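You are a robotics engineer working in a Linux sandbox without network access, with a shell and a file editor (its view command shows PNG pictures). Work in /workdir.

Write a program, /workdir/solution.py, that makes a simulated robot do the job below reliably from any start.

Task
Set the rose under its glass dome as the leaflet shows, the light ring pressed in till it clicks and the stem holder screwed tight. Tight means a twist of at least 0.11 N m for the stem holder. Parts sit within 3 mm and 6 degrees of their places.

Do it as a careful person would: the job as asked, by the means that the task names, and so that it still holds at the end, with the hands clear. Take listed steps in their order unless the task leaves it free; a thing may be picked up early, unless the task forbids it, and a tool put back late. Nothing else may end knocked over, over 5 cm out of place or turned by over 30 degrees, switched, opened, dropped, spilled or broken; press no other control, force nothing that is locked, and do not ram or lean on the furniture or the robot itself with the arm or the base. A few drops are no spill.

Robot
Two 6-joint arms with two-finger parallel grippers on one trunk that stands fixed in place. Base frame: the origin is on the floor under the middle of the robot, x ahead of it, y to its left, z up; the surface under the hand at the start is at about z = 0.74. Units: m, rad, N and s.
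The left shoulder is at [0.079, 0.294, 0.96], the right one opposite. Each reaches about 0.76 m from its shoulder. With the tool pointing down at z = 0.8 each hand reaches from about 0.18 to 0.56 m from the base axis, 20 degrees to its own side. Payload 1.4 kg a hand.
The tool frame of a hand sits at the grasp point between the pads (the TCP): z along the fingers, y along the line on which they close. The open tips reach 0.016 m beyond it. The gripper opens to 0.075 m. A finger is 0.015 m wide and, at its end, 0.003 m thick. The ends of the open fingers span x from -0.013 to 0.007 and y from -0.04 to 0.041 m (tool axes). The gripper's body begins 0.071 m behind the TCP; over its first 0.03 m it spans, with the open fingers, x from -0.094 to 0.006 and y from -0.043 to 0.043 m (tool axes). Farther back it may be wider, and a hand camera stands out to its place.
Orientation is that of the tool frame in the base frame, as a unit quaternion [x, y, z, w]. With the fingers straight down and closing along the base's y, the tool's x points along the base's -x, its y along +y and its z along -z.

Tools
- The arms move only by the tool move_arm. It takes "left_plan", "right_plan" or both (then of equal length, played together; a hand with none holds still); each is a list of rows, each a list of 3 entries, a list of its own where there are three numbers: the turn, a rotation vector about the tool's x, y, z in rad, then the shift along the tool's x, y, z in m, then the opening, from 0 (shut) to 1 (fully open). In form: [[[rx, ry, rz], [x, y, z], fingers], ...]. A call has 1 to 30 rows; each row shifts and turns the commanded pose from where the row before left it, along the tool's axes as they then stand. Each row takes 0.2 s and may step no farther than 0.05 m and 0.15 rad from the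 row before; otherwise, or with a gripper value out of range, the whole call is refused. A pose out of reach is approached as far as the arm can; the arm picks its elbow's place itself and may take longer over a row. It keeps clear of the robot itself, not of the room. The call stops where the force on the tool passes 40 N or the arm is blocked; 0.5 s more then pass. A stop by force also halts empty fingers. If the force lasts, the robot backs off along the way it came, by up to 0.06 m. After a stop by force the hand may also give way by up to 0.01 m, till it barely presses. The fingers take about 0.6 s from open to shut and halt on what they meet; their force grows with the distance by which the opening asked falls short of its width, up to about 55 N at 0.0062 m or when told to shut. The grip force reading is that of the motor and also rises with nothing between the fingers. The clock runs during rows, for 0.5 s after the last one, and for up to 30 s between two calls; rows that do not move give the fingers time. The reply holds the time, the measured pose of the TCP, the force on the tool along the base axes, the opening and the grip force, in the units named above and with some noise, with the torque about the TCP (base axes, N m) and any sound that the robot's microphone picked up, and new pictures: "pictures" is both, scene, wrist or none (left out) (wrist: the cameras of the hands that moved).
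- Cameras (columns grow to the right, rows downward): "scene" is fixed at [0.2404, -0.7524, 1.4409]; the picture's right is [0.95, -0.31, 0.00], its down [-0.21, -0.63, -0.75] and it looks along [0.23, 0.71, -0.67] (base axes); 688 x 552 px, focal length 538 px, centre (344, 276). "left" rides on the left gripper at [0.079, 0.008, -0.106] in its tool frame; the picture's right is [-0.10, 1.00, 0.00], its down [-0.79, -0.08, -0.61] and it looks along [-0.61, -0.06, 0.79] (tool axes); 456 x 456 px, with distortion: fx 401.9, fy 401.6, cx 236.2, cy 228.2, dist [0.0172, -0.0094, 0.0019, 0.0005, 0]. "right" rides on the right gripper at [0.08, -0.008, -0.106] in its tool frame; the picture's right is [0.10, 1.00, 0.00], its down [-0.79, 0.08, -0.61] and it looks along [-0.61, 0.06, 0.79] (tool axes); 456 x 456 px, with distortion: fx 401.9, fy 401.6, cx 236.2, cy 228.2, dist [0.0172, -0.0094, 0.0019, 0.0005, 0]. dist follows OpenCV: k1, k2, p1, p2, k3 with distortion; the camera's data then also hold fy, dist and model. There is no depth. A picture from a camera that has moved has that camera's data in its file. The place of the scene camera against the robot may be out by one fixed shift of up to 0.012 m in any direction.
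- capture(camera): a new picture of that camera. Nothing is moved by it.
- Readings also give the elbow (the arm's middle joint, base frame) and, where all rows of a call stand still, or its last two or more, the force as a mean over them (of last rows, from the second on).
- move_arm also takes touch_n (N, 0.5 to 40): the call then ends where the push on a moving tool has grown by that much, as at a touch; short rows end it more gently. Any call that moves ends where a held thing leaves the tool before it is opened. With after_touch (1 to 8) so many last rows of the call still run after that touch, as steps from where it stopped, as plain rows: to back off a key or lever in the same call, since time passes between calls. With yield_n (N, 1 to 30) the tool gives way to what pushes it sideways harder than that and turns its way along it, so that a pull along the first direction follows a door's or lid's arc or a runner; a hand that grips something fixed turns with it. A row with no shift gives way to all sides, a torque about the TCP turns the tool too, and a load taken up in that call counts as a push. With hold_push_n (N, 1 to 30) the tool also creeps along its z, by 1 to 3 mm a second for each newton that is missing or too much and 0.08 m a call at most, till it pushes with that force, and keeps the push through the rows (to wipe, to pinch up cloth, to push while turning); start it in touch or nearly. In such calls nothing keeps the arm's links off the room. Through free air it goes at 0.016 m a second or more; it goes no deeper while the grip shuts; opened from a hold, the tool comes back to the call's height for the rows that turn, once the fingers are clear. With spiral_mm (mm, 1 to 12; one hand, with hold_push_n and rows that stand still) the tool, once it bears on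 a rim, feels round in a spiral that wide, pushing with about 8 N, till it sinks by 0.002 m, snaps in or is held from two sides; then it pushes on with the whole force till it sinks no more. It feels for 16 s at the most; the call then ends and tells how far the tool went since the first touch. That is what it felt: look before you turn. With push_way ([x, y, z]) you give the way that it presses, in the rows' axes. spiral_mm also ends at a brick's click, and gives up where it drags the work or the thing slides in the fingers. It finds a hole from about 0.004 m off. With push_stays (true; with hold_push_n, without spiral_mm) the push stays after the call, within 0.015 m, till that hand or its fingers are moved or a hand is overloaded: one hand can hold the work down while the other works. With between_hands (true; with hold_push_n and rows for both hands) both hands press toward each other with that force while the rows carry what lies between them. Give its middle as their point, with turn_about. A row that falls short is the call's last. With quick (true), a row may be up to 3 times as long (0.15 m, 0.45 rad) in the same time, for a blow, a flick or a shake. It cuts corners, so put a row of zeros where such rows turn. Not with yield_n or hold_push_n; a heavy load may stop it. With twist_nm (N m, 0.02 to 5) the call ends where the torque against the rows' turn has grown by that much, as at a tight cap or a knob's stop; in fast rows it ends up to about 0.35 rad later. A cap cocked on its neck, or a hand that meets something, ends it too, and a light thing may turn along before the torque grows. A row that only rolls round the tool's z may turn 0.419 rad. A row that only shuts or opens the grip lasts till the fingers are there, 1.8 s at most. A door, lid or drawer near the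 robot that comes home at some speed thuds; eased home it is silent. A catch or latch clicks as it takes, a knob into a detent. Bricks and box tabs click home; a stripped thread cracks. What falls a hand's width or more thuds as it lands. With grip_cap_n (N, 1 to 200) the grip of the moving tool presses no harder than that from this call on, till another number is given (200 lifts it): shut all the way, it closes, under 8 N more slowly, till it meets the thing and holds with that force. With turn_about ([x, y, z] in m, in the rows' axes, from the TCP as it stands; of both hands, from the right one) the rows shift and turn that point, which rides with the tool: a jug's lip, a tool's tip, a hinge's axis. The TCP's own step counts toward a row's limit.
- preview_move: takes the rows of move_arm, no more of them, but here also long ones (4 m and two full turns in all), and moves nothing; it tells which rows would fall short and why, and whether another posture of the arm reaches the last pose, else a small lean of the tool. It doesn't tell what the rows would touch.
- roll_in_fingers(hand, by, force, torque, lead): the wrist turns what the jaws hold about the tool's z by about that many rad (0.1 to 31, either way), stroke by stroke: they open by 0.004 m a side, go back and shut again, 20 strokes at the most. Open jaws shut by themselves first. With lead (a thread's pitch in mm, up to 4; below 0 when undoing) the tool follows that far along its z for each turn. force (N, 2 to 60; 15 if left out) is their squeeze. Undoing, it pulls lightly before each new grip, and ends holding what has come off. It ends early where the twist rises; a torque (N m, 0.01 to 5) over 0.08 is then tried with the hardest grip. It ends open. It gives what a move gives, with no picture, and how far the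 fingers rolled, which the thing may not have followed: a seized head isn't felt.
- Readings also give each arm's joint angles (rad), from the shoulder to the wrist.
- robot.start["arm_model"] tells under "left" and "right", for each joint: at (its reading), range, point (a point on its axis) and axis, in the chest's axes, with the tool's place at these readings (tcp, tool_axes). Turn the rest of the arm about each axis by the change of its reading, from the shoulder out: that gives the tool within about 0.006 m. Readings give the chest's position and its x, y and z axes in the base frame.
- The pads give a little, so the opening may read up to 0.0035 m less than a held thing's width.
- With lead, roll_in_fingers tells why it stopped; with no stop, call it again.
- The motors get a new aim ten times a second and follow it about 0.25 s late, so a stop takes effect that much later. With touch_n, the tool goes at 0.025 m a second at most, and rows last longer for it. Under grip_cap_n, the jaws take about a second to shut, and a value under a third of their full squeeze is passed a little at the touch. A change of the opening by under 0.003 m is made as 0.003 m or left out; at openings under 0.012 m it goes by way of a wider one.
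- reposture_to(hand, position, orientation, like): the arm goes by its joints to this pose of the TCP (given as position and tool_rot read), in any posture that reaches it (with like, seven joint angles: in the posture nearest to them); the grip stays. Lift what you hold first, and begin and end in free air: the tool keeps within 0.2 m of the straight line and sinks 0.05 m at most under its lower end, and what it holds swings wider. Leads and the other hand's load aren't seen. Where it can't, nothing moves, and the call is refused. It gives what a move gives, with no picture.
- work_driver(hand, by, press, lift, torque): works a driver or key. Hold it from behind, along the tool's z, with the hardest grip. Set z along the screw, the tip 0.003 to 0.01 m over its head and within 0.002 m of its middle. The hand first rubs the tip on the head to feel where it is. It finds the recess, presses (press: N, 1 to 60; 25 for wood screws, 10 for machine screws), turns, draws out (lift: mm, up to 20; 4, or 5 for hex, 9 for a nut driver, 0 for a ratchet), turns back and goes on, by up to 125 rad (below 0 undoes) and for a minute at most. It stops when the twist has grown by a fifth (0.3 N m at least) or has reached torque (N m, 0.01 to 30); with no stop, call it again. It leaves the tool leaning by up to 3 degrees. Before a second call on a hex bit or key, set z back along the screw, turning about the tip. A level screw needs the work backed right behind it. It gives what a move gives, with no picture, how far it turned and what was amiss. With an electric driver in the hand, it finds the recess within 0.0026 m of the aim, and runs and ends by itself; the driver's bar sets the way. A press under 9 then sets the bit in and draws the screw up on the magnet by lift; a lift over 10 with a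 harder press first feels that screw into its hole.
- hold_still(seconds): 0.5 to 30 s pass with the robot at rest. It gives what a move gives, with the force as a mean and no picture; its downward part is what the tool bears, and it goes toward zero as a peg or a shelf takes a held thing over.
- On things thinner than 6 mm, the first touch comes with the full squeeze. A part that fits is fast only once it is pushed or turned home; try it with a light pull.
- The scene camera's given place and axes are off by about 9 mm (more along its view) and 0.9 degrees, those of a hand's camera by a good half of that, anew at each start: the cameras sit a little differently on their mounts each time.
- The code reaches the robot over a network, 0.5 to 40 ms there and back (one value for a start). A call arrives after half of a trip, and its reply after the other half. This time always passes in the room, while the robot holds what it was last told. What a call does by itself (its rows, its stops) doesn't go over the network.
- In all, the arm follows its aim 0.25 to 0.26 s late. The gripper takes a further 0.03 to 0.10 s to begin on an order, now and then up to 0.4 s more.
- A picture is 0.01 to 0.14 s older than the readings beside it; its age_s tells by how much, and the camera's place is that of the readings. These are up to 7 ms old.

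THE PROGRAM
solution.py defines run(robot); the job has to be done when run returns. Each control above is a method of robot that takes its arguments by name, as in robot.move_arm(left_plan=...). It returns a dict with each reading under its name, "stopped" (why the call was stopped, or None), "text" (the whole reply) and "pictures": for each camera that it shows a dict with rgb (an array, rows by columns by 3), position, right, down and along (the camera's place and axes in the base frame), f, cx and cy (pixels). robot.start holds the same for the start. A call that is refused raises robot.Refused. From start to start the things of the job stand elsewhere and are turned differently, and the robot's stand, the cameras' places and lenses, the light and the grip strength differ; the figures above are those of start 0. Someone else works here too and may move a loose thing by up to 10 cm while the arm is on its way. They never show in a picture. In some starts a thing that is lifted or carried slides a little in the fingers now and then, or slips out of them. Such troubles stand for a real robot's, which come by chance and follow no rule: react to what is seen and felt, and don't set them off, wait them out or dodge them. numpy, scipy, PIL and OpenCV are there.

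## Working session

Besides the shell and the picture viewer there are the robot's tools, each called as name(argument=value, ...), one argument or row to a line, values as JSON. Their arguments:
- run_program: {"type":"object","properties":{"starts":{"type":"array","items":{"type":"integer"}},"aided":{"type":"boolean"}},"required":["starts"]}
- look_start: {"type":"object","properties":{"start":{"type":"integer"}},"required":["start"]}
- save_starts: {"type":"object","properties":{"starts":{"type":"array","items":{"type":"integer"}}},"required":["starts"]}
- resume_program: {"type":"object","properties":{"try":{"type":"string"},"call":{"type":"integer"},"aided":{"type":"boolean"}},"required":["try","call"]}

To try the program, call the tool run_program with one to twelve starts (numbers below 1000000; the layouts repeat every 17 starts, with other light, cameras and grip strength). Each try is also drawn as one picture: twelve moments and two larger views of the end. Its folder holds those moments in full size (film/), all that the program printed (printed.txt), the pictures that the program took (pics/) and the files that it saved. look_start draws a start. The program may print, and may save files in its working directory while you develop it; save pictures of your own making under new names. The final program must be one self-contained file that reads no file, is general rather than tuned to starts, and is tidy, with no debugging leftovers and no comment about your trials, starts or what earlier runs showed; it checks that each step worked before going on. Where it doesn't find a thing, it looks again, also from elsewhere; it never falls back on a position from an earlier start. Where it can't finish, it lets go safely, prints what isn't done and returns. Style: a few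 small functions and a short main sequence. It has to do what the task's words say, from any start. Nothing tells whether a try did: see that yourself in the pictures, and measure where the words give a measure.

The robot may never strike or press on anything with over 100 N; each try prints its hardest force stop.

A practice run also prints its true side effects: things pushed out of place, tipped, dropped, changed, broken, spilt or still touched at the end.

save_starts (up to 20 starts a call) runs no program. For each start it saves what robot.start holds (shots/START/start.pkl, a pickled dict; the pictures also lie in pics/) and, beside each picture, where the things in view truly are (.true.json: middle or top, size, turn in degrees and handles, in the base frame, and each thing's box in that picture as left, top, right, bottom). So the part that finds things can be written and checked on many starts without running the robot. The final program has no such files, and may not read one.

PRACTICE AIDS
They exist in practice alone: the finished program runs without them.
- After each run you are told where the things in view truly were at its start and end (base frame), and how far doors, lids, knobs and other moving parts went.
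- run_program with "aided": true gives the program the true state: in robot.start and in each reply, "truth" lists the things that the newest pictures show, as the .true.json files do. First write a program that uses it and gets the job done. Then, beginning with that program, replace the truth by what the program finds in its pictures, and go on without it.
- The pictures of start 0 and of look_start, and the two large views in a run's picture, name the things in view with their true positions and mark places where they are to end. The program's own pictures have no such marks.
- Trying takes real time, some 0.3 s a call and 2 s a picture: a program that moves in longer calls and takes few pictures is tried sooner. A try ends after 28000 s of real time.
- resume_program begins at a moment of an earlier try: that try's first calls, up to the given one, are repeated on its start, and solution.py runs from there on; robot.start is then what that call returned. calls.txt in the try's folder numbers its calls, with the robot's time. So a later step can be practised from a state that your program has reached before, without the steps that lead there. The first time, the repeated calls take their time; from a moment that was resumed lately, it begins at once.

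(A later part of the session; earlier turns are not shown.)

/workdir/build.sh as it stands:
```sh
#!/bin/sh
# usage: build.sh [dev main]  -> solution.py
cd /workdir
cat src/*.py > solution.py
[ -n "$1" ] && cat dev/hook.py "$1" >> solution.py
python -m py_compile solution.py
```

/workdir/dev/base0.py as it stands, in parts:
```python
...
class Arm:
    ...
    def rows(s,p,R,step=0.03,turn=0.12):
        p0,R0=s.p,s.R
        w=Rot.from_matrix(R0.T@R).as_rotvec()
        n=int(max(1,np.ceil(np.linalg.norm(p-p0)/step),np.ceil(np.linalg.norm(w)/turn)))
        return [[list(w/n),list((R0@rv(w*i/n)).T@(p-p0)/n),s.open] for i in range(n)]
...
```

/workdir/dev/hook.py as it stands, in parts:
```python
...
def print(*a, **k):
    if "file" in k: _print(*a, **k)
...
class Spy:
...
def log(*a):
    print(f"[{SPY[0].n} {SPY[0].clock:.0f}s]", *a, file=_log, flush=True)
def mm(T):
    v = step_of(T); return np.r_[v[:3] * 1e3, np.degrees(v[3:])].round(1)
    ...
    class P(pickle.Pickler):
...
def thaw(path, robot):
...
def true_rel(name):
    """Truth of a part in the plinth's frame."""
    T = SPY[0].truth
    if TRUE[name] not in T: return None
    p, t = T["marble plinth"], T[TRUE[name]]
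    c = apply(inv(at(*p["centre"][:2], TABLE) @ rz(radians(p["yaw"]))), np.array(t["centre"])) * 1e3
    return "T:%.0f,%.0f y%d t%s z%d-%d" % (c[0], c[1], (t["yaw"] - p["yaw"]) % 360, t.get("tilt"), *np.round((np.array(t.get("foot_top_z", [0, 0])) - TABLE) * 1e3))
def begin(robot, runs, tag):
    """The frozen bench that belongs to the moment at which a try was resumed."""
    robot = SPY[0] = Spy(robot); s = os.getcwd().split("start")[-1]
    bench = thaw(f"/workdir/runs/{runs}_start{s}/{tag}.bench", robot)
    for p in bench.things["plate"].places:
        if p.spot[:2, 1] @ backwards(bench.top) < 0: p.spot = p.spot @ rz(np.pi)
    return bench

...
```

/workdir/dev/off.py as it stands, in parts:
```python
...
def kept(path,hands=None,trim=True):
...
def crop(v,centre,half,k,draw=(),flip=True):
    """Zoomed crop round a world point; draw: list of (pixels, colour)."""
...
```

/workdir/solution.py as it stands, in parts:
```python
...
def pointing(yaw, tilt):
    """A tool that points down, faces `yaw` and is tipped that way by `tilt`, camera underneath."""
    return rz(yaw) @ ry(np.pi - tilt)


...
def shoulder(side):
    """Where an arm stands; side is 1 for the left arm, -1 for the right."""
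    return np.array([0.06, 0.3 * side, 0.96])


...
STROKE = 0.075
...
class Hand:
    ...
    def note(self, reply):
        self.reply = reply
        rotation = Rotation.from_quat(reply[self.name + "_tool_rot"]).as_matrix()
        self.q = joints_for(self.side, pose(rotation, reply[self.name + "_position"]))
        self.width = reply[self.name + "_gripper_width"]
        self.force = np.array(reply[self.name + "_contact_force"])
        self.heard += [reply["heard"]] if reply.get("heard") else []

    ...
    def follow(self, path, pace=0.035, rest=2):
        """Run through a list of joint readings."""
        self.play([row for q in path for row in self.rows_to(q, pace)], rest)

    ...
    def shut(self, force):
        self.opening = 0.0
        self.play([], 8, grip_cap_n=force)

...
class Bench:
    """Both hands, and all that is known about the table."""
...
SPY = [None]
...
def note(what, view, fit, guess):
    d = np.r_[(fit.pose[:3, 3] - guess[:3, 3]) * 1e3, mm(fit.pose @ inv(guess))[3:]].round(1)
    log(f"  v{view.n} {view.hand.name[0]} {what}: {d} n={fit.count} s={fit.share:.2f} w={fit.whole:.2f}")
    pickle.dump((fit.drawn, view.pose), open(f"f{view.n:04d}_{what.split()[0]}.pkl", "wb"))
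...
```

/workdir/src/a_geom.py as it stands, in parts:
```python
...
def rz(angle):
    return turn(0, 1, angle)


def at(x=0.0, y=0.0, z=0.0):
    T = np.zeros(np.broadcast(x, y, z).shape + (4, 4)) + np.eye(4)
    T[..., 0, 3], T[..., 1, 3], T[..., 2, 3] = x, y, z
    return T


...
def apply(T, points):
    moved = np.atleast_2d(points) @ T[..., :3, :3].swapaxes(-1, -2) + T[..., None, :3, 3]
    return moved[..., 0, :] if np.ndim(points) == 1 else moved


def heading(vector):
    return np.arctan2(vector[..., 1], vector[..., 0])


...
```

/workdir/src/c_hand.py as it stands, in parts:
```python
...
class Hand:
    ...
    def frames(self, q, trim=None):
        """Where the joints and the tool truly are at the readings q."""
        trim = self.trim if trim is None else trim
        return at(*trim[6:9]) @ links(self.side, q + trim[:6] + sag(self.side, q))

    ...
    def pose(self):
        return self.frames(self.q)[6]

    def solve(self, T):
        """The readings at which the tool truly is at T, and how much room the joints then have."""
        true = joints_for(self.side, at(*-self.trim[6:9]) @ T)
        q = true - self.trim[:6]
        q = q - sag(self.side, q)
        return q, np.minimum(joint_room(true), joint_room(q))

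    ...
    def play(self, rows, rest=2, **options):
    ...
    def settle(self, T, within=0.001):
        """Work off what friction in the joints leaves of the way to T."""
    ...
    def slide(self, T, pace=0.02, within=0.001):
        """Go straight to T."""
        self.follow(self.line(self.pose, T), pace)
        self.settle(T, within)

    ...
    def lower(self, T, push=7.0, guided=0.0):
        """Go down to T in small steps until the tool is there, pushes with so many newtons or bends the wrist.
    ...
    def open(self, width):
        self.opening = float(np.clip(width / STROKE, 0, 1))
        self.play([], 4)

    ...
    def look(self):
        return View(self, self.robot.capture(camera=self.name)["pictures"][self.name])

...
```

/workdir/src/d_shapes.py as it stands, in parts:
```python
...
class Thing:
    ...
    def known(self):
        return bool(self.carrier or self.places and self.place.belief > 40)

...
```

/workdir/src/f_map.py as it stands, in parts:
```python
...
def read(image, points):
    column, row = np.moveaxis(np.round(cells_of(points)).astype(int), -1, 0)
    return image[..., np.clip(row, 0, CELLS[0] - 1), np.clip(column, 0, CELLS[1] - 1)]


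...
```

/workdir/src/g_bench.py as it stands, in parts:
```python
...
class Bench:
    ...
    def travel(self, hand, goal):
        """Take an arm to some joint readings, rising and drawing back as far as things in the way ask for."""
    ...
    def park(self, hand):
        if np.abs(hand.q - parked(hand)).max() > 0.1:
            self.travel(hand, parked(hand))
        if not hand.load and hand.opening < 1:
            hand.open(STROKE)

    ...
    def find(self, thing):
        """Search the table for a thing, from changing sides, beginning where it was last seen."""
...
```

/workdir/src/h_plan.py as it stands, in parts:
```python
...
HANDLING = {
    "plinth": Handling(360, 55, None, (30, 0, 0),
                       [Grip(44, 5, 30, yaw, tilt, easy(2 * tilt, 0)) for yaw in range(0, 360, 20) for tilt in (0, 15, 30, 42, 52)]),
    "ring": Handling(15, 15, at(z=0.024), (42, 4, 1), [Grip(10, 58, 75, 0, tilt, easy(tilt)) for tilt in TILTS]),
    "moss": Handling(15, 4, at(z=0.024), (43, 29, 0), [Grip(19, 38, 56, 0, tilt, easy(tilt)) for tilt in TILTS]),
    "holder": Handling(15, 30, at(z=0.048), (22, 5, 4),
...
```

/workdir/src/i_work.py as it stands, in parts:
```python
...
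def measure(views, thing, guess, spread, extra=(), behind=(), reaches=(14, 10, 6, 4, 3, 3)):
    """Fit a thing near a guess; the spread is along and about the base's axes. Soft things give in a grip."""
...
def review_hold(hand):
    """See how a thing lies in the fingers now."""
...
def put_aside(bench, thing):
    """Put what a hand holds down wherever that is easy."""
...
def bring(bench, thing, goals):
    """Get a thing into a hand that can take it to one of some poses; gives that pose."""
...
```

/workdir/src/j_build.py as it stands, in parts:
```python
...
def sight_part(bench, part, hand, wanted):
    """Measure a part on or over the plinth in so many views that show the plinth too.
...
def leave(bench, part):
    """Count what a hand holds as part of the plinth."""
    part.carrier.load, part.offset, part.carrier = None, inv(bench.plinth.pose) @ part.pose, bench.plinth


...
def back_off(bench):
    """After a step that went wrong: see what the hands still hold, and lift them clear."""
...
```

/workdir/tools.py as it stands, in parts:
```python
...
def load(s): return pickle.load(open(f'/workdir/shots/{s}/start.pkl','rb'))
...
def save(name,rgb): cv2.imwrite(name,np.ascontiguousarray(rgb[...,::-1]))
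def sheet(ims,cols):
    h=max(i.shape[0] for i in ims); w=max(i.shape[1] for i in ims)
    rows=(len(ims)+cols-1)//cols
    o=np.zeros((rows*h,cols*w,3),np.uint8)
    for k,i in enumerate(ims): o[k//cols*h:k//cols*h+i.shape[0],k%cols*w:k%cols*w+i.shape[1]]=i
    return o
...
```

```bash
cd /workdir
cat > dev/exp13.py <<'E'


def run(robot):
    bench = begin(robot, "029", "holder"); part = bench.things["sprig"]; handling = HANDLING["sprig"]
    def state(tag):
        log(tag, "w %.1f" % (hand.width * 1e3), "F", hand.reply[hand.name + "_gripper_force"], "rel", rel(), "fz", hand.force[2])
    try:
        for trial, (cap, off) in enumerate([(1, (0, 0)), (2, (0, 0.8)), (1, (0, -0.8)), (0, (0, 0)), (0, (0, 1.5)), (0, (2, 0)), (0, (-2, -2)), (1, (0, 1.5))]):
          try:
            goal = inv(bench.plinth.pose) @ bring(bench, part, bench.plinth.pose[None] @ handling.seat)
            hand = part.carrier
            above = lambda height: at(z=height) @ bench.plinth.pose @ goal @ inv(part.offset)
            bench.park(hand.other)
            bench.travel(hand, hand.solve(above(handling.lift))[0]); review_hold(hand); hand.slide(above(handling.lift), within=0.002)
            F = rz(heading(hand.pose[:3, 1]) - np.pi / 2)
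            rel = lambda: (F.T @ (hand.pose - above(0)))[:3, 3] * 1e3
            log("TRIAL", cap, off); state("held")
            if trial == 0:
                for c in (5, 3, 2, 1):
                    hand.play([], 8, grip_cap_n=c); state(f"cap {c}")
                hand.play([], 8); state("later")
            elif cap:
                hand.play([], 10, grip_cap_n=cap); state(f"cap {cap}")
            hand.play([]); sight_part(bench, part, hand, 2)
            log("miss", mm(inv(bench.plinth.pose @ goal) @ part.pose), true_rel(part.name), "off", mm(part.offset @ part.grip.pose))
            hand.settle(above(0.038), 0.002)
            D = at(*(F[:2, :2] @ off) / 1000)
            hand.lower(D @ above(0.0235)); state("entry")
            if cap:
                hand.lower(D @ above(0.018), 3.5, 0.004); state("down")
                hand.play([], 8, grip_cap_n=9); state("squeezed")
                hand.look(); log("seen", true_rel(part.name))
                if hand.width > 0.0198: hand.lower(above(0), 4, 1); state("seat")
            else:
                hand.lower(D @ above(0.020), 2.5, 0.004); state("touch")
                hand.look(); log("seen", true_rel(part.name))
                hand.open(0.024); state("open")
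                hand.look(); log("seen", true_rel(part.name))
            leave(bench, part); part.offset = goal
            hand.open(part.grip.opening); hand.slide(at(z=0.03) @ hand.pose, within=0.004)
            hand.look(); log("RESULT", true_rel(part.name))
            sight_part(bench, part, hand, 2)
            bring(bench, part, bench.plinth.pose[None] @ handling.seat); put_aside(bench, part)
          except Trouble as e:
            log("TROUBLE", e); back_off(bench)
            if part.carrier in bench.hands: put_aside(bench, part)
    except Exception: log(traceback.format_exc())
E
./build.sh dev/exp13.py; python - <<'E'
import pickle,glob
for f in sorted(glob.glob('/workdir/runs/029_start3/v0[6-9]*.pkl')+glob.glob('/workdir/runs/029_start3/v1[01]*.pkl')):
    o=pickle.load(open(f,'rb'))
    if o['name']=='left' and int(f[-8:-4])>660: print(f[-8:-4],round(o['width']*1e3,1),o['truth']['leaf sprig'].get('tilt'),o['truth']['leaf sprig'].get('size'),end=' | ')
E
```

```text
0669 17.5 0 [0.07, 0.038, 0.015] | 0673 17.5 0 [0.07, 0.038, 0.015] | 0804 20.5 30 [0.07, 0.038, 0.015] | 0809 20.5 30 [0.07, 0.038, 0.015] | 0819 20.5 30 [0.07, 0.038, 0.015] | 0837 41.5 0 [0.07, 0.038, 0.015] | 0842 41.5 0 [0.07, 0.038, 0.015] | 0863 17.3 0 [0.07, 0.038, 0.015] | 0870 17.3 1 [0.07, 0.038, 0.015] | 1012 17.2 1 [0.07, 0.038, 0.015] | 1016 17.2 1 [0.07, 0.038, 0.015] | 1122 42.3 0 [0.07, 0.038, 0.015] | 1162 75.0 0 [0.07, 0.038, 0.015] | 1166 75.0 0 [0.07, 0.038, 0.015] | 
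```

resume_program(
  try="029_start1",
  call=656,
  aided=true,
)

```text
start 1: the program ran to its end; ended at 3491 s after 901 calls; force stops 0; side effects: none; picture: runs/030_start1/film.png
truly, at the start (base frame, m): marble plinth middle [0.369, -0.117, 0.767], turned 165.0 degrees; moss cushion middle [0.549, -0.124, 0.752], turned -170.0 degrees; leaf sprig middle [0.574, -0.048, 0.747], turned -25.0 degrees; rose head middle [0.622, -0.276, 0.761], turned 80.0 degrees; glass dome middle [0.509, -0.284, 0.822], turned -85.0 degrees; name plate middle [0.514, -0.418, 0.765], turned -91.0 degrees; light ring middle [0.351, 0.072, 0.746], turned 137.0 degrees; stem holder middle [0.447, 0.038, 0.751], turned -113.0 degrees; rose block middle [0.4, -0.245, 0.755], turned -90.0 degrees; plate block middle [0.514, -0.418, 0.75], turned -91.0 degrees; onion head middle [0.505, -0.55, 0.77], turned -90.0 degrees; copper boiler middle [0.39, -0.595, 0.786], turned -90.0 degrees
truly, at the end (base frame, m): marble plinth middle [0.395, -0.068, 0.767], turned -121.0 degrees; rose head middle [0.622, -0.276, 0.761], turned 80.0 degrees; glass dome middle [0.509, -0.284, 0.822], turned -85.0 degrees; name plate middle [0.514, -0.418, 0.765], turned -91.0 degrees; onion head middle [0.505, -0.55, 0.77], turned -90.0 degrees; petal column middle [0.5, -0.65, 0.768], turned -90.0 degrees; plate block middle [0.514, -0.418, 0.75], turned -91.0 degrees; copper boiler middle [0.39, -0.595, 0.786], turned -90.0 degrees; stove sleeve middle [0.37, -0.715, 0.762], turned -90.0 degrees; slate base middle [0.495, -0.845, 0.754], turned -90.0 degrees; rose block middle [0.4, -0.245, 0.755], turned -90.0 degrees; leaflet middle [0.814, -0.212, 0.873],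 turned -92.0 degrees; rose water bottle middle [0.365, -0.915, 0.782], turned -90.0 degrees
```

```bash
cd /workdir; ./r 030_start1 0 3000 130 | grep -av " v[0-9]* [lr] \|plan" | head -80
```

```text
675  grip sprig w 16.4 F 9.8 off -0.7 0 -0.2 0.2 -0.3 -0.4
683  TRIAL 1 0 0
683  held w 16.4 F 10.0 rel 0.99 1.33 38.95 fz -0.3
684  cap 5 w 16.8 F 8.7 rel 0.55 0.92 38.24 fz -0.4
685  cap 3 w 17.2 F 7.7 rel 0.59 1.05 37.35 fz -0.4
686  cap 2 w 17.2 F 6.2 rel 0.37 0.67 36.65 fz 0.7
687  cap 1 w 17.5 F 6.0 rel 1.12 0.09 37.34 fz -0.2
688  later w 17.5 F 6.0 rel 1.03 0.03 37.34 fz -0.3
692  miss -0.1 0.8 42.2 -0.6 -0.4 -0.6 T:1-1 y177 t1 z101-117 off -1.7 0.7 -5.3 -0.8 -0.3 -1.9
703  entry w 17.5 F 5.8 rel -0.38 0.16 22.87 fz -0.1
711  down w 17.5 F 5.4 rel 2.44 0.03 19.05 fz 5.9
712  squeezed w 17.5 F 5.3 rel 2.61 0.15 18.85 fz 3.9
713  seen T:-2-1 y178 t7 z77-101
716  RESULT T:-32 y192 t34 z56-112
719  TROUBLE the sprig is not where it should be
840  TROUBLE the sprig is nowhere to be seen
958  TROUBLE the sprig is nowhere to be seen
1085  TROUBLE the sprig is nowhere to be seen
1204  TROUBLE the sprig is nowhere to be seen
1322  TROUBLE the sprig is nowhere to be seen
1441  TROUBLE the sprig is nowhere to be seen
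1555  TROUBLE the sprig is nowhere to be seen
```

View /workdir/runs/030_start1/film.png

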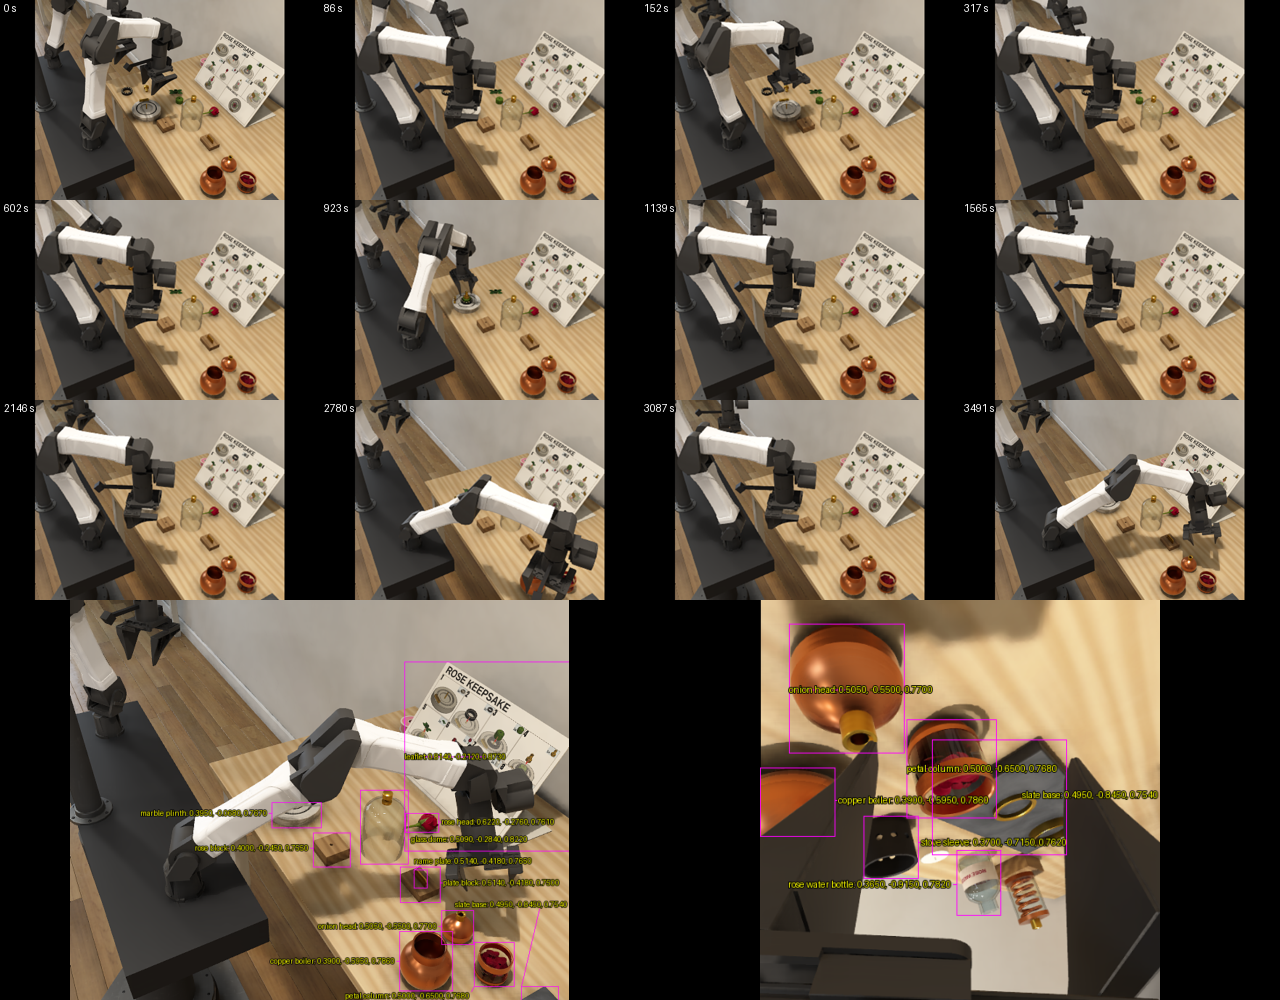

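```bash
cd /workdir
for r in 026_start0:700:900 026_start2:660:840 026_start3:690:870 027_start1:660:760; do IFS=: read a b c <<< "$r" 2>/dev/null || true; echo == $r; set -- $(echo $r | tr ':' ' '); sed 's/array//g; s/[][(),]//g' runs/$1/log.txt | tr -s ' ' | awk -v a=$2 -v b=$3 '$1>=a && $1<=b' | grep -a "grip\|!!\|AGAIN\|down\|miss\|TROUB\|peck" | cut -c1-150 | head -14; done; cat dev/exp11.py | head; ls runs/026_start0 | grep -v pkl; sed -n '800,812p' runs/026_start0/calls.txt | cut -c1-220
```

```text
== 026_start0:700:900
805 1162s grip sprig w 19.4 F 2.7 off 3.6 0. -1.1 -0.4 1.2 -0.1
825 1202s AGAIN the sprig is not where it should be
846 1243s AGAIN the sprig is not where it should be
899 1309s !! move_arm stopped in row 5 left hand: the held thing left the tool; the commanded pose is now the measured one {} 
899 1309s AGAIN stopped in row 5 left hand: the held thing left the tool; the commanded pose is now the measured one
== 026_start2:660:840
662 889s !! move_arm stopped in row 5 right hand: the held thing left the tool; the commanded pose is now the measured one {} 
662 889s AGAIN stopped in row 5 right hand: the held thing left the tool; the commanded pose is now the measured one
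684 911s !! move_arm stopped in row 5 right hand: the held thing left the tool; the commanded pose is now the measured one {} 
684 911s AGAIN stopped in row 5 right hand: the held thing left the tool; the commanded pose is now the measured one
706 934s !! move_arm stopped in row 3 right hand: the held thing left the tool; the commanded pose is now the measured one {} 
706 934s AGAIN stopped in row 3 right hand: the held thing left the tool; the commanded pose is now the measured one
727 955s !! move_arm stopped in row 3 right hand: the held thing left the tool; the commanded pose is now the measured one {} 
727 955s AGAIN stopped in row 3 right hand: the held thing left the tool; the commanded pose is now the measured one
751 980s !! move_arm stopped in row 6 right hand: the held thing left the tool; the commanded pose is now the measured one {} 
751 980s AGAIN stopped in row 6 right hand: the held thing left the tool; the commanded pose is now the measured one
772 1002s !! move_arm stopped in row 5 right hand: the held thing left the tool; the commanded pose is now the measured one {} 
772 1002s AGAIN stopped in row 5 right hand: the held thing left the tool; the commanded pose is now the measured one
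794 1025s !! move_arm stopped in row 3 right hand: the held thing left the tool; the commanded pose is now the measured one {} 
794 1025s AGAIN stopped in row 3 right hand: the held thing left the tool; the commanded pose is now the measured one
== 026_start3:690:870
704 957s !! move_arm stopped in row 3 left hand: the held thing left the tool; the commanded pose is now the measured one {} 
704 957s AGAIN stopped in row 3 left hand: the held thing left the tool; the commanded pose is now the measured one
726 980s !! move_arm stopped in row 4 left hand: the held thing left the tool; the commanded pose is now the measured one {} 
726 980s AGAIN stopped in row 4 left hand: the held thing left the tool; the commanded pose is now the measured one
751 1005s !! move_arm stopped in row 3 left hand: the held thing left the tool; the commanded pose is now the measured one {} 
751 1005s AGAIN stopped in row 3 left hand: the held thing left the tool; the commanded pose is now the measured one
775 1029s !! move_arm stopped in row 4 left hand: the held thing left the tool; the commanded pose is now the measured one {} 
775 1029s AGAIN stopped in row 4 left hand: the held thing left the tool; the commanded pose is now the measured one
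801 1055s !! move_arm stopped in row 4 left hand: the held thing left the tool; the commanded pose is now the measured one {} 
801 1055s AGAIN stopped in row 4 left hand: the held thing left the tool; the commanded pose is now the measured one
826 1081s !! move_arm stopped in row 6 left hand: the held thing left the tool; the commanded pose is now the measured one {} 
826 1081s AGAIN stopped in row 6 left hand: the held thing left the tool; the commanded pose is now the measured one
848 1105s grip sprig w 18.7 F 2.2 off 0.3 0. -1.5 0.1 -0. -0.2
864 1130s AGAIN the sprig is not where it should be
== 027_start1:660:760
690 999s grip sprig w 19.1 F 2.4 off -0. -0. -0.9 -0.5 -0.5 0.2
702 1022s miss -1.1 0.8 40.7 -0.6 -0.6 1.1 T:2-1 y179 t1 z99-116 off 0.2 -0.2 -1.4 -0.9 -0.5 -0.4 w 0.0191
719 1037s !! move_arm stopped in row 3 right hand: it sank and bears again or is held from two sides; the commanded pose is now the measured one {} 
719 1037s TROUBLE stopped in row 3 right hand: it sank and bears again or is held from two sides; the commanded pose is now the measured one
def run(robot):
    bench = begin(robot, "023", "rose"); steps(bench, ORDER[5:])
calls.txt
film
film.png
holder.bench
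log.txt
moss.bench
pics
plinth.bench
printed.txt
ring.bench
solution.py
survey.bench
trace.txt
800 1155.3 s move_arm
801 1156.0 s move_arm
802 1156.7 s move_arm
803 1157.5 s move_arm
804 1158.2 s move_arm
805 1161.5 s move_arm
806 1163.1 s move_arm
807 1163.8 s move_arm
808 1164.5 s move_arm
809 1166.2 s move_arm
810 1172.7 s move_arm
811 1175.0 s move_arm
812 1176.8 s move_arm
```

```bash
cd /workdir && grep -n -A16 "def shut\|def squeeze\|def pinch" runs/026_start0/solution.py | head -60; grep -n "shut(\|squeeze(\|pinch(" runs/026_start0/solution.py runs/027_start1/solution.py; grep -n -A12 "def shut" runs/027_start1/solution.py; ./r 026_start0 800 850 120; ./r 027_start1 686 730 220; ./r 025_start1 720 1000 120 | grep -a "grip\|down\|miss\|AGAIN\|SAT\|!!"
```

```text
549:    def shut(self, force, width=0.0):
550-        self.opening = width / STROKE
551-        self.play([], 8, grip_cap_n=force)
552-
553-    def look(self):
554-        return View(self, self.robot.capture(camera=self.name)["pictures"][self.name])
555-
556-    def look_from(self, q):
557-        self.follow([q])
558-        return self.look()
559-
560-
561-# ---------------------------------------------------------------- the things on the table
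562-
563-def leaf(x_side, y_side):
564-    base, tip = np.array([9.4, 4.1, 1.6]), np.array([35.7, 15.9, 6.2])
565-    widths = ((0, 0.3), (0.15, 0.75), (0.38, 1), (0.6, 0.85), (0.8, 0.48), (1, 0))
runs/026_start0/solution.py:549:    def shut(self, force, width=0.0):
runs/026_start0/solution.py:1311:    hand.shut(handling.force, grip.width - 0.002 if thing.name == "sprig" else 0)
runs/026_start0/solution.py:1559:        hand.shut(40)
runs/027_start1/solution.py:550:    def shut(self, force):
runs/027_start1/solution.py:1313:    hand.shut(handling.force)
runs/027_start1/solution.py:1561:        hand.shut(40)
550:    def shut(self, force):
551-        self.opening = 0.0
552-        self.play([], 8, grip_cap_n=force)
553-
554-    def look(self):
555-        return View(self, self.robot.capture(camera=self.name)["pictures"][self.name])
556-
557-    def look_from(self, q):
558-        self.follow([q])
559-        return self.look()
560-
561-
562-# ---------------------------------------------------------------- the things on the table
805  grip sprig w 19.4 F 2.7 off 3.6 0 -1.1 -0.4 1.2 -0.1
808  plan sprig left 55 52.0 0.5 0.18 True
813  v813 l sprig in hand: 1.1 1.5 -0.6 -0 -0 4.6 n=59 s=0.28 w=0.89
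817  v817 l plinth: -2.5 -1 -1.2 -0 0 0 n=6 s=0.50 w=0.01
821  v821 r plinth: -1.9 1.6 -0.2 0.1 0.2 0.5 n=133 s=0.46 w=0.82
825  v825 r plinth: -0.7 -0.2 -2.2 0.1 0.4 0.2 n=153 s=0.51 w=0.81
825  v821 r sprig part: 0.4 1.9 2.1 -0 -0 -0.9 n=17 s=0.19 w=0.75
825  v825 r sprig part: 0.4 1.9 2.1 -0 -0 -0.9 n=17 s=0.19 w=0.75
825  AGAIN the sprig is not where it should be
828  plan sprig left 55 52.0 0.5 0.18 True
833  v833 l sprig in hand: 1.3 1.8 -0.7 -0 -0 3.2 n=56 s=0.27 w=0.90
838  v838 l plinth: -2.6 -0.8 -1.2 -0 0 0.1 n=6 s=0.46 w=0.01
842  v842 r plinth: -2.4 2.5 -0.2 0 0.2 0.5 n=137 s=0.48 w=0.81
846  v846 r plinth: -0 -0.3 -2 0.1 0.4 0.2 n=138 s=0.46 w=0.81
846  v842 r sprig part: 0.4 1.4 2.2 -0 -0 -0.6 n=16 s=0.18 w=0.74
846  v846 r sprig part: 0.4 1.4 2.2 -0 -0 -0.6 n=16 s=0.18 w=0.74
846  AGAIN the sprig is not where it should be
690  grip sprig w 19.1 F 2.4 off -0 -0 -0.9 -0.5 -0.5 0.2
692  plan sprig right 4 35.0 0.39 -0.11 True
700  v700 r plinth: 0.3 0.6 -3 -0.1 0.5 -0.1 n=179 s=0.77 w=0.30
702  v702 l plinth: -0.1 2.7 -1.9 -0.2 0.2 1.2 n=278 s=0.68 w=0.85
702  v700 r sprig part: -0.1 -0.5 0.3 -0 -0 0.7 n=124 s=0.61 w=0.75
702  v702 l sprig part: -0.1 -0.5 0.3 -0 -0 0.7 n=124 s=0.61 w=0.75
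702  miss -1.1 0.8 40.7 -0.6 -0.6 1.1 T:2-1 y179 t1 z99-116 off 0.2 -0.2 -1.4 -0.9 -0.5 -0.4 w 0.0191
718  entry 1.5 0 0.1 -1.6 23.8 0.5 0.2 -0.3 0.2 0.1 1.7
719  TROUBLE stopped in row 3 right hand: it sank and bears again or is held from two sides
723  grip sprig w 17.2 F 6.3 off 1.7 -0 -2.7 0 -0.2 -0.1
739  miss -2.1 0.8 40.4 -0.3 0.7 -0.9 T:-10 y357 t2 z98-117
765  down 8.8 0.7 3.4 0.5 -2.5 -0.3 -1 -0.3 9.7
765  AGAIN the sprig did not go in
781  AGAIN the sprig is not where it should be
788  AGAIN stopped in row 4 left hand: the held thing left the tool
817  grip sprig w 17.9 F 4.0 off 3 0 -1.2 -0.2 0.1 0.3
829  miss -0.1 0.7 38.6 -0.1 0.1 0.8 T:10 y0 t1 z97-114
846  down 0.6 -0.4 14.9 0.1 -0.8 -0.3 -3.1 3.8 9.1
846  AGAIN the sprig did not go in
862  AGAIN the sprig is not where it should be
908  grip sprig w 18.3 F 3.1 off -1.7 -0 -0.9 -0.1 -0.5 -0.4
921  miss -0.3 -0.9 38.8 -0.2 0.5 0.8 T:0-1 y0 t1 z98-114
938  down 4.2 0.6 11.6 0.3 -1.1 -0.3 0.5 0.9 12.1
938  AGAIN the sprig did not go in
953  AGAIN the sprig is not where it should be
968  AGAIN the sprig is not where it should be
```

```bash
cd /workdir && tail -22 runs/027_start1/solution.py | grep -a "force" ; cat > dev/exp13.py <<'E'


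def run(robot):
    bench = begin(robot, "029", "holder"); part = bench.things["sprig"]; handling = HANDLING["sprig"]
    def find(thing):
        if not thing.known: raise RuntimeError("lost")
    Bench.find = lambda self, thing: find(thing)
    def state(tag):
        log(tag, "w %.1f" % (hand.width * 1e3), "F", hand.reply[hand.name + "_gripper_force"], "rel", rel(), "fz", hand.force[2])
    try:
        for gap, off in [(20.2, (0, 0)), (20.2, (0, 1)), (22, (0, 0)), (20.2, (0, -1)), (22, (1, 0)), (20.2, (0, 2.5)), (20.2, (2.8, 0))]:
            goal = inv(bench.plinth.pose) @ bring(bench, part, bench.plinth.pose[None] @ handling.seat)
            hand = part.carrier
            above = lambda height: at(z=height) @ bench.plinth.pose @ goal @ inv(part.offset)
            bench.park(hand.other)
            bench.travel(hand, hand.solve(above(handling.lift))[0]); review_hold(hand); hand.slide(above(handling.lift), within=0.002)
            F = rz(heading(hand.pose[:3, 1]) - np.pi / 2)
            rel = lambda: (F.T @ (hand.pose - above(0)))[:3, 3] * 1e3
            log("TRIAL", gap, off); state("held")
            D = at(*(F[:2, :2] @ off) / 1000)
            for height in (0.038, 0.028):
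                hand.lower(above(height)); hand.play([]); sight_part(bench, part, hand, 2)
                log("miss", mm(inv(bench.plinth.pose @ goal) @ part.pose), true_rel(part.name), "off", mm(part.offset @ part.grip.pose))
                hand.settle(above(height), 0.002)
            hand.lower(D @ above(0.0245)); state("entry")
            hand.settle(D @ above(0.0245), 0.0005); state("settled")
            hand.look(); log("seen", true_rel(part.name))
            with suppress(Trouble): hand.open(gap / 1000)
            state("eased"); hand.look(); log("seen", true_rel(part.name))
            for _ in range(2):
                with suppress(Trouble): hand.lower(D @ above(0.018), 3.5, 0.0); break
            state("down"); hand.look(); log("seen", true_rel(part.name))
            with suppress(Trouble): hand.shut(9)
            state("squeezed"); hand.look(); log("seen", true_rel(part.name))
            if 0.015 < hand.width < 0.0195:
                hand.slide(above(0.05), within=0.003); put_aside(bench, part); log("ASIDE", true_rel(part.name)); continue
            if hand.width > 0.0195: hand.lower(above(0), 4, 1); state("seat")
            leave(bench, part); part.offset = goal
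            hand.open(part.grip.opening); hand.slide(at(z=0.03) @ hand.pose, within=0.004)
            hand.look(); log("RESULT", true_rel(part.name))
            sight_part(bench, part, hand, 2)
            bring(bench, part, bench.plinth.pose[None] @ handling.seat); put_aside(bench, part)
    except Exception: log(traceback.format_exc()[-400:])
E
./build.sh dev/exp13.py
```

```text
            log("entry", off, mm(inv(bench.plinth.pose @ goal) @ part.pose), hand.force)
            log("spiral", mm(inv(bench.plinth.pose @ goal) @ part.pose), hand.force, [l for l in hand.reply["text"].split("\n") if not l.startswith(("left_", "right_", "chest", "clock"))])
```

resume_program(
  try="029_start1",
  call=656,
  aided=true,
)

```text
start 1: the program ran to its end; ended at 1051 s after 90 calls; force stops 0; side effects: none; picture: runs/031_start1/film.png
truly, at the start (base frame, m): marble plinth middle [0.369, -0.117, 0.767], turned 165.0 degrees; moss cushion middle [0.549, -0.124, 0.752], turned -170.0 degrees; leaf sprig middle [0.574, -0.048, 0.747], turned -25.0 degrees; rose head middle [0.622, -0.276, 0.761], turned 80.0 degrees; glass dome middle [0.509, -0.284, 0.822], turned -85.0 degrees; name plate middle [0.514, -0.418, 0.765], turned -91.0 degrees; light ring middle [0.351, 0.072, 0.746], turned 137.0 degrees; stem holder middle [0.447, 0.038, 0.751], turned -113.0 degrees; rose block middle [0.4, -0.245, 0.755], turned -90.0 degrees; plate block middle [0.514, -0.418, 0.75], turned -91.0 degrees; onion head middle [0.505, -0.55, 0.77], turned -90.0 degrees; copper boiler middle [0.39, -0.595, 0.786], turned -90.0 degrees
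truly, at the end (base frame, m): marble plinth middle [0.395, -0.068, 0.767], turned -121.0 degrees; moss cushion middle [0.395, -0.068, 0.776], turned -153.0 degrees; leaf sprig middle [0.359, 0.152, 0.747], turned 84.0 degrees; rose head middle [0.622, -0.276, 0.761], turned 80.0 degrees; glass dome middle [0.509, -0.284, 0.822], turned -85.0 degrees; name plate middle [0.514, -0.418, 0.765], turned -91.0 degrees; light ring middle [0.395, -0.068, 0.771], turned 120.0 degrees; stem holder middle [0.395, -0.068, 0.805], turned -25.0 degrees; rose block middle [0.4, -0.245, 0.755], turned -90.0 degrees
```

```bash
cd /workdir; ./r 031_start1 0 3000 130 | grep -av " v[0-9]* [lr] \|plan" | head -100; tail -3 runs/031_start1/log.txt
```

```text
679  grip sprig w 16.8 F 9.7 off 0.5 -0 0.3 -0.1 0.2 -0.4
688  TRIAL 20.2 0 0
688  held w 16.8 F 8.9 rel -0.08 1.45 39.06 fz 0.5
694  miss -1.6 2.5 42.6 -0 -0.3 -0.3 T:3-3 y178 t0 z101-117 off 2.4 0 -4.4 -0.7 0.2 -1.4
707  miss -1.3 0.4 27.5 -0.1 -0.6 -0.6 T:1-0 y178 t0 z86-102 off 2.1 0.1 -3.6 -1 0.2 -1.7
713  entry w 16.8 F 9.1 rel -1.73 0.8 24.22 fz -0.7
714  settled w 16.8 F 8.7 rel -0.13 0.19 24.81 fz -0.2
715  seen T:21 y178 t1 z84-99
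716  eased w 19.9 F 0.7 rel 0.25 -0.38 25.48 fz 0.4
717  seen T:11 y179 t14 z71-102
728  down w 20.3 F 2.6 rel 1.48 0.08 17.96 fz 1.4
729  seen T:1-0 y182 t15 z65-99
730  squeezed w 18.7 F 13.2 rel 3.02 0.78 18.43 fz -1.1
731  seen T:1-1 y180 t14 z66-98
746  advance
    raise Trouble(self.reply["stopped"] or f"out of the {self.name} arm's reach")
<run_path>.Trouble: stopped in row 1 (right hand): the held thing left the tool; the commanded pose is now the measured one
```

```bash
cd /workdir && ./r 031_start1 688 708 120; cat > tmp/r1.py <<'E'
exec(open('/workdir/dev/off.py').read())
b=thaw('/workdir/runs/029_start1/holder.bench',None); P=b.plinth; ring=b.things['ring']; sp=b.things['sprig']
ims=[]
for f in sorted(glob.glob('/workdir/runs/031_start1/v07*.pkl')+glob.glob('/workdir/runs/031_start1/v069*.pkl')):
    v=kept(f); T=v.truth
    solids=[s for t in b.known() if t.carrier is P and t is not ring for s in t.solids()]
    fit=measure([v],P,P.pose,(4,4,2,.3,.3,3),[("black",apply(ring.offset,ring.corners))],solids)
    print(f[-8:-4],v.hand.name,mm(inv(P.pose)@fit.pose),fit.count,'true',(np.array(T['leaf sprig']['centre'])-T['marble plinth']['centre'])[:2]*1e3, 'tool', (v.hand.frames(v.q)[6]-P.pose)[:3,3]*1e3, np.degrees(v.q))
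    ims.append(crop(v,apply(P.pose,(0,0,.08)),130,1.3))
save('/workdir/tmp/a.png',sheet(ims[:8],4))
E
python tmp/r1.py
```

```text
688  TRIAL 20.2 0 0
688  held w 16.8 F 8.9 rel -0.08 1.45 39.06 fz 0.5
692  v692 r plinth: -0.2 -2.4 -3.4 -0.1 0.5 -0.6 n=160 s=0.80 w=0.26
694  v694 l plinth: 1.3 4.2 -2.5 -0.3 0.1 1.5 n=249 s=0.63 w=0.84
694  v692 r sprig part: -1.5 -3.1 2 -0 -0 -0.9 n=115 s=0.57 w=0.76
694  v694 l sprig part: -1.5 -3.1 2 -0 -0 -0.9 n=115 s=0.57 w=0.76
694  miss -1.6 2.5 42.6 -0 -0.3 -0.3 T:3-3 y178 t0 z101-117 off 2.4 0 -4.4 -0.7 0.2 -1.4
705  v705 r plinth: 0.2 1.1 -0.2 -0.2 0.4 0.6 n=214 s=0.74 w=0.37
707  v707 l plinth: 1.2 2.9 -2.5 -0.2 -0.1 1 n=245 s=0.62 w=0.84
707  v705 r sprig part: 0.3 0.7 -0.4 -0 -0 0.4 n=124 s=0.61 w=0.76
707  v707 l sprig part: 0.3 0.7 -0.4 -0 -0 0.4 n=124 s=0.61 w=0.76
707  miss -1.3 0.4 27.5 -0.1 -0.6 -0.6 T:1-0 y178 t0 z86-102 off 2.1 0.1 -3.6 -1 0.2 -1.7
0692 right [ 2.16  1.11 -3.42 -0.4  -0.33 -0.65] 160 true [-4. -1.] tool [ -2.39  -3.81 119.37] [ 31.83  15.97  28.54 -77.92  12.32  20.28]
0694 left [-2.17 -0.11 -5.79 -0.29 -0.47  0.77] 249 true [-4. -1.] tool [-109.78  117.31  185.92] [-50.85  -3.87  31.2  -61.27   1.55   1.05]
0705 right [ 1.7   0.76 -3.53 -0.48 -0.34 -0.44] 195 true [-1. -1.] tool [ -0.11  -3.84 104.38] [ 31.63  18.2   29.5  -80.96  12.39  20.32]
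0707 left [-2.    0.31 -6.18 -0.25 -0.56  0.96] 241 true [-1. -1.] tool [-109.05  116.46  179.37] [-50.81  -3.39  32.34 -63.05   1.51   1.13]
0715 right [ 0.35 -1.12 -3.85 -0.52 -0.3   0.02] 214 true [ 0. -2.] tool [  0.55  -2.71 101.55] [ 31.74  19.29  28.31 -79.82  12.48  20.93]
0717 right [ 0.58 -1.11 -3.63 -0.47 -0.3   0.01] 199 true [ 0. -1.] tool [  1.24  -2.7  102.23] [ 31.73  19.23  28.23 -79.82  12.38  21.01]
0729 right [ 1.77  0.03 -3.86 -0.46 -0.23 -0.32] 192 true [-1. -1.] tool [ 1.53 -1.42 94.7 ] [ 31.63  20.09  29.47 -82.56  12.96  20.98]
0731 right [ 1.27 -0.   -3.7  -0.41 -0.15 -0.36] 195 true [-1.  0.] tool [ 1.78  0.25 95.17] [ 31.84  20.11  29.4  -82.78  12.87  20.93]
0738 right [ 0. -0.  0. -0. -0.  0.] 0 true [-41. 215.] tool [-39.92 216.77  46.44] [ 57.16  48.95  -5.95 -79.07  -1.54   0.79]
```

View /workdir/tmp/a.png

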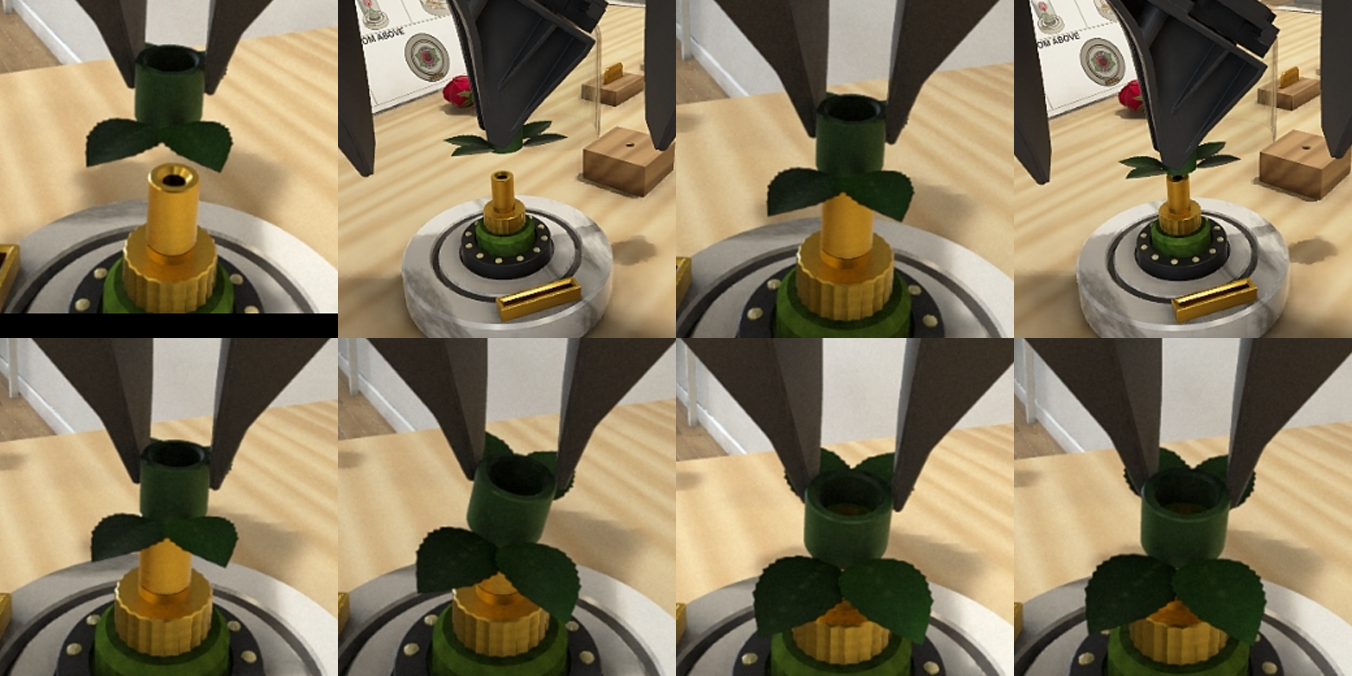

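```bash
cd /workdir && grep -a '"sprig": Handling' runs/027_start1/solution.py
cat > dev/exp14.py <<'E'


def run(robot):
    bench = begin(robot, "029", "holder"); hand = bench.things["holder"].fitter; rows = []
    try:
        bench.park(hand.other)
        P = bench.plinth.pose[:3, 3]
        T = at(*P + (0, 0, 0.105)) @ pointing(heading(P - shoulder(hand.side)) + 0.3, radians(10))
        hand.open(STROKE); bench.travel(hand, hand.solve(T)[0]); hand.settle(T)
        def take(tag):
            v = hand.look(); hand.note(SPY[0].last) if hand.name + "_position" in SPY[0].last else None
            rows.append((tag, v.n, hand.aim.copy(), hand.q.copy(), hand.force.copy(), np.array(hand.reply[hand.name + "_wrist_torque"])))
        take("start")
        for joint, step, n in ((0, 0.07, 10), (4, 0.3, 5), (5, 0.4, 4), (1, 0.12, 4), (3, 0.3, 4)):
            for sign in [1] * n + [-1] * 2 * n + [1] * n:
                hand.follow([hand.aim + np.eye(6)[joint] * radians(step) * sign], rest=0); take(joint)
    except Exception: log(traceback.format_exc()[-400:])
    pickle.dump(rows, open("rows.pkl", "wb"))
E
./build.sh dev/exp14.py
```

```text
    "sprig": Handling(180, 3, at(z=0.059), (38, 22, 0),
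```

resume_program(
  try="029_start1",
  call=656,
  aided=true,
)

```text
start 1: the program ran to its end; ended at 1046 s after 223 calls; force stops 0; side effects: none; picture: runs/032_start1/film.png
truly, at the start (base frame, m): marble plinth middle [0.369, -0.117, 0.767], turned 165.0 degrees; moss cushion middle [0.549, -0.124, 0.752], turned -170.0 degrees; leaf sprig middle [0.574, -0.048, 0.747], turned -25.0 degrees; rose head middle [0.622, -0.276, 0.761], turned 80.0 degrees; glass dome middle [0.509, -0.284, 0.822], turned -85.0 degrees; name plate middle [0.514, -0.418, 0.765], turned -91.0 degrees; light ring middle [0.351, 0.072, 0.746], turned 137.0 degrees; stem holder middle [0.447, 0.038, 0.751], turned -113.0 degrees; rose block middle [0.4, -0.245, 0.755], turned -90.0 degrees; plate block middle [0.514, -0.418, 0.75], turned -91.0 degrees; onion head middle [0.505, -0.55, 0.77], turned -90.0 degrees; copper boiler middle [0.39, -0.595, 0.786], turned -90.0 degrees
truly, at the end (base frame, m): marble plinth middle [0.395, -0.068, 0.767], turned -121.0 degrees; moss cushion middle [0.395, -0.068, 0.776], turned -153.0 degrees; leaf sprig middle [0.574, -0.048, 0.747], turned -25.0 degrees; rose head middle [0.622, -0.276, 0.761], turned 80.0 degrees; glass dome middle [0.509, -0.284, 0.822], turned -85.0 degrees; name plate middle [0.514, -0.418, 0.765], turned -91.0 degrees; light ring middle [0.395, -0.068, 0.771], turned 120.0 degrees; stem holder middle [0.395, -0.068, 0.805], turned -25.0 degrees; rose block middle [0.4, -0.245, 0.755], turned -90.0 degrees; plate block middle [0.514, -0.418, 0.75], turned -91.0 degrees; leaflet middle [0.814, -0.212, 0.873], turned -92.0 degrees
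```

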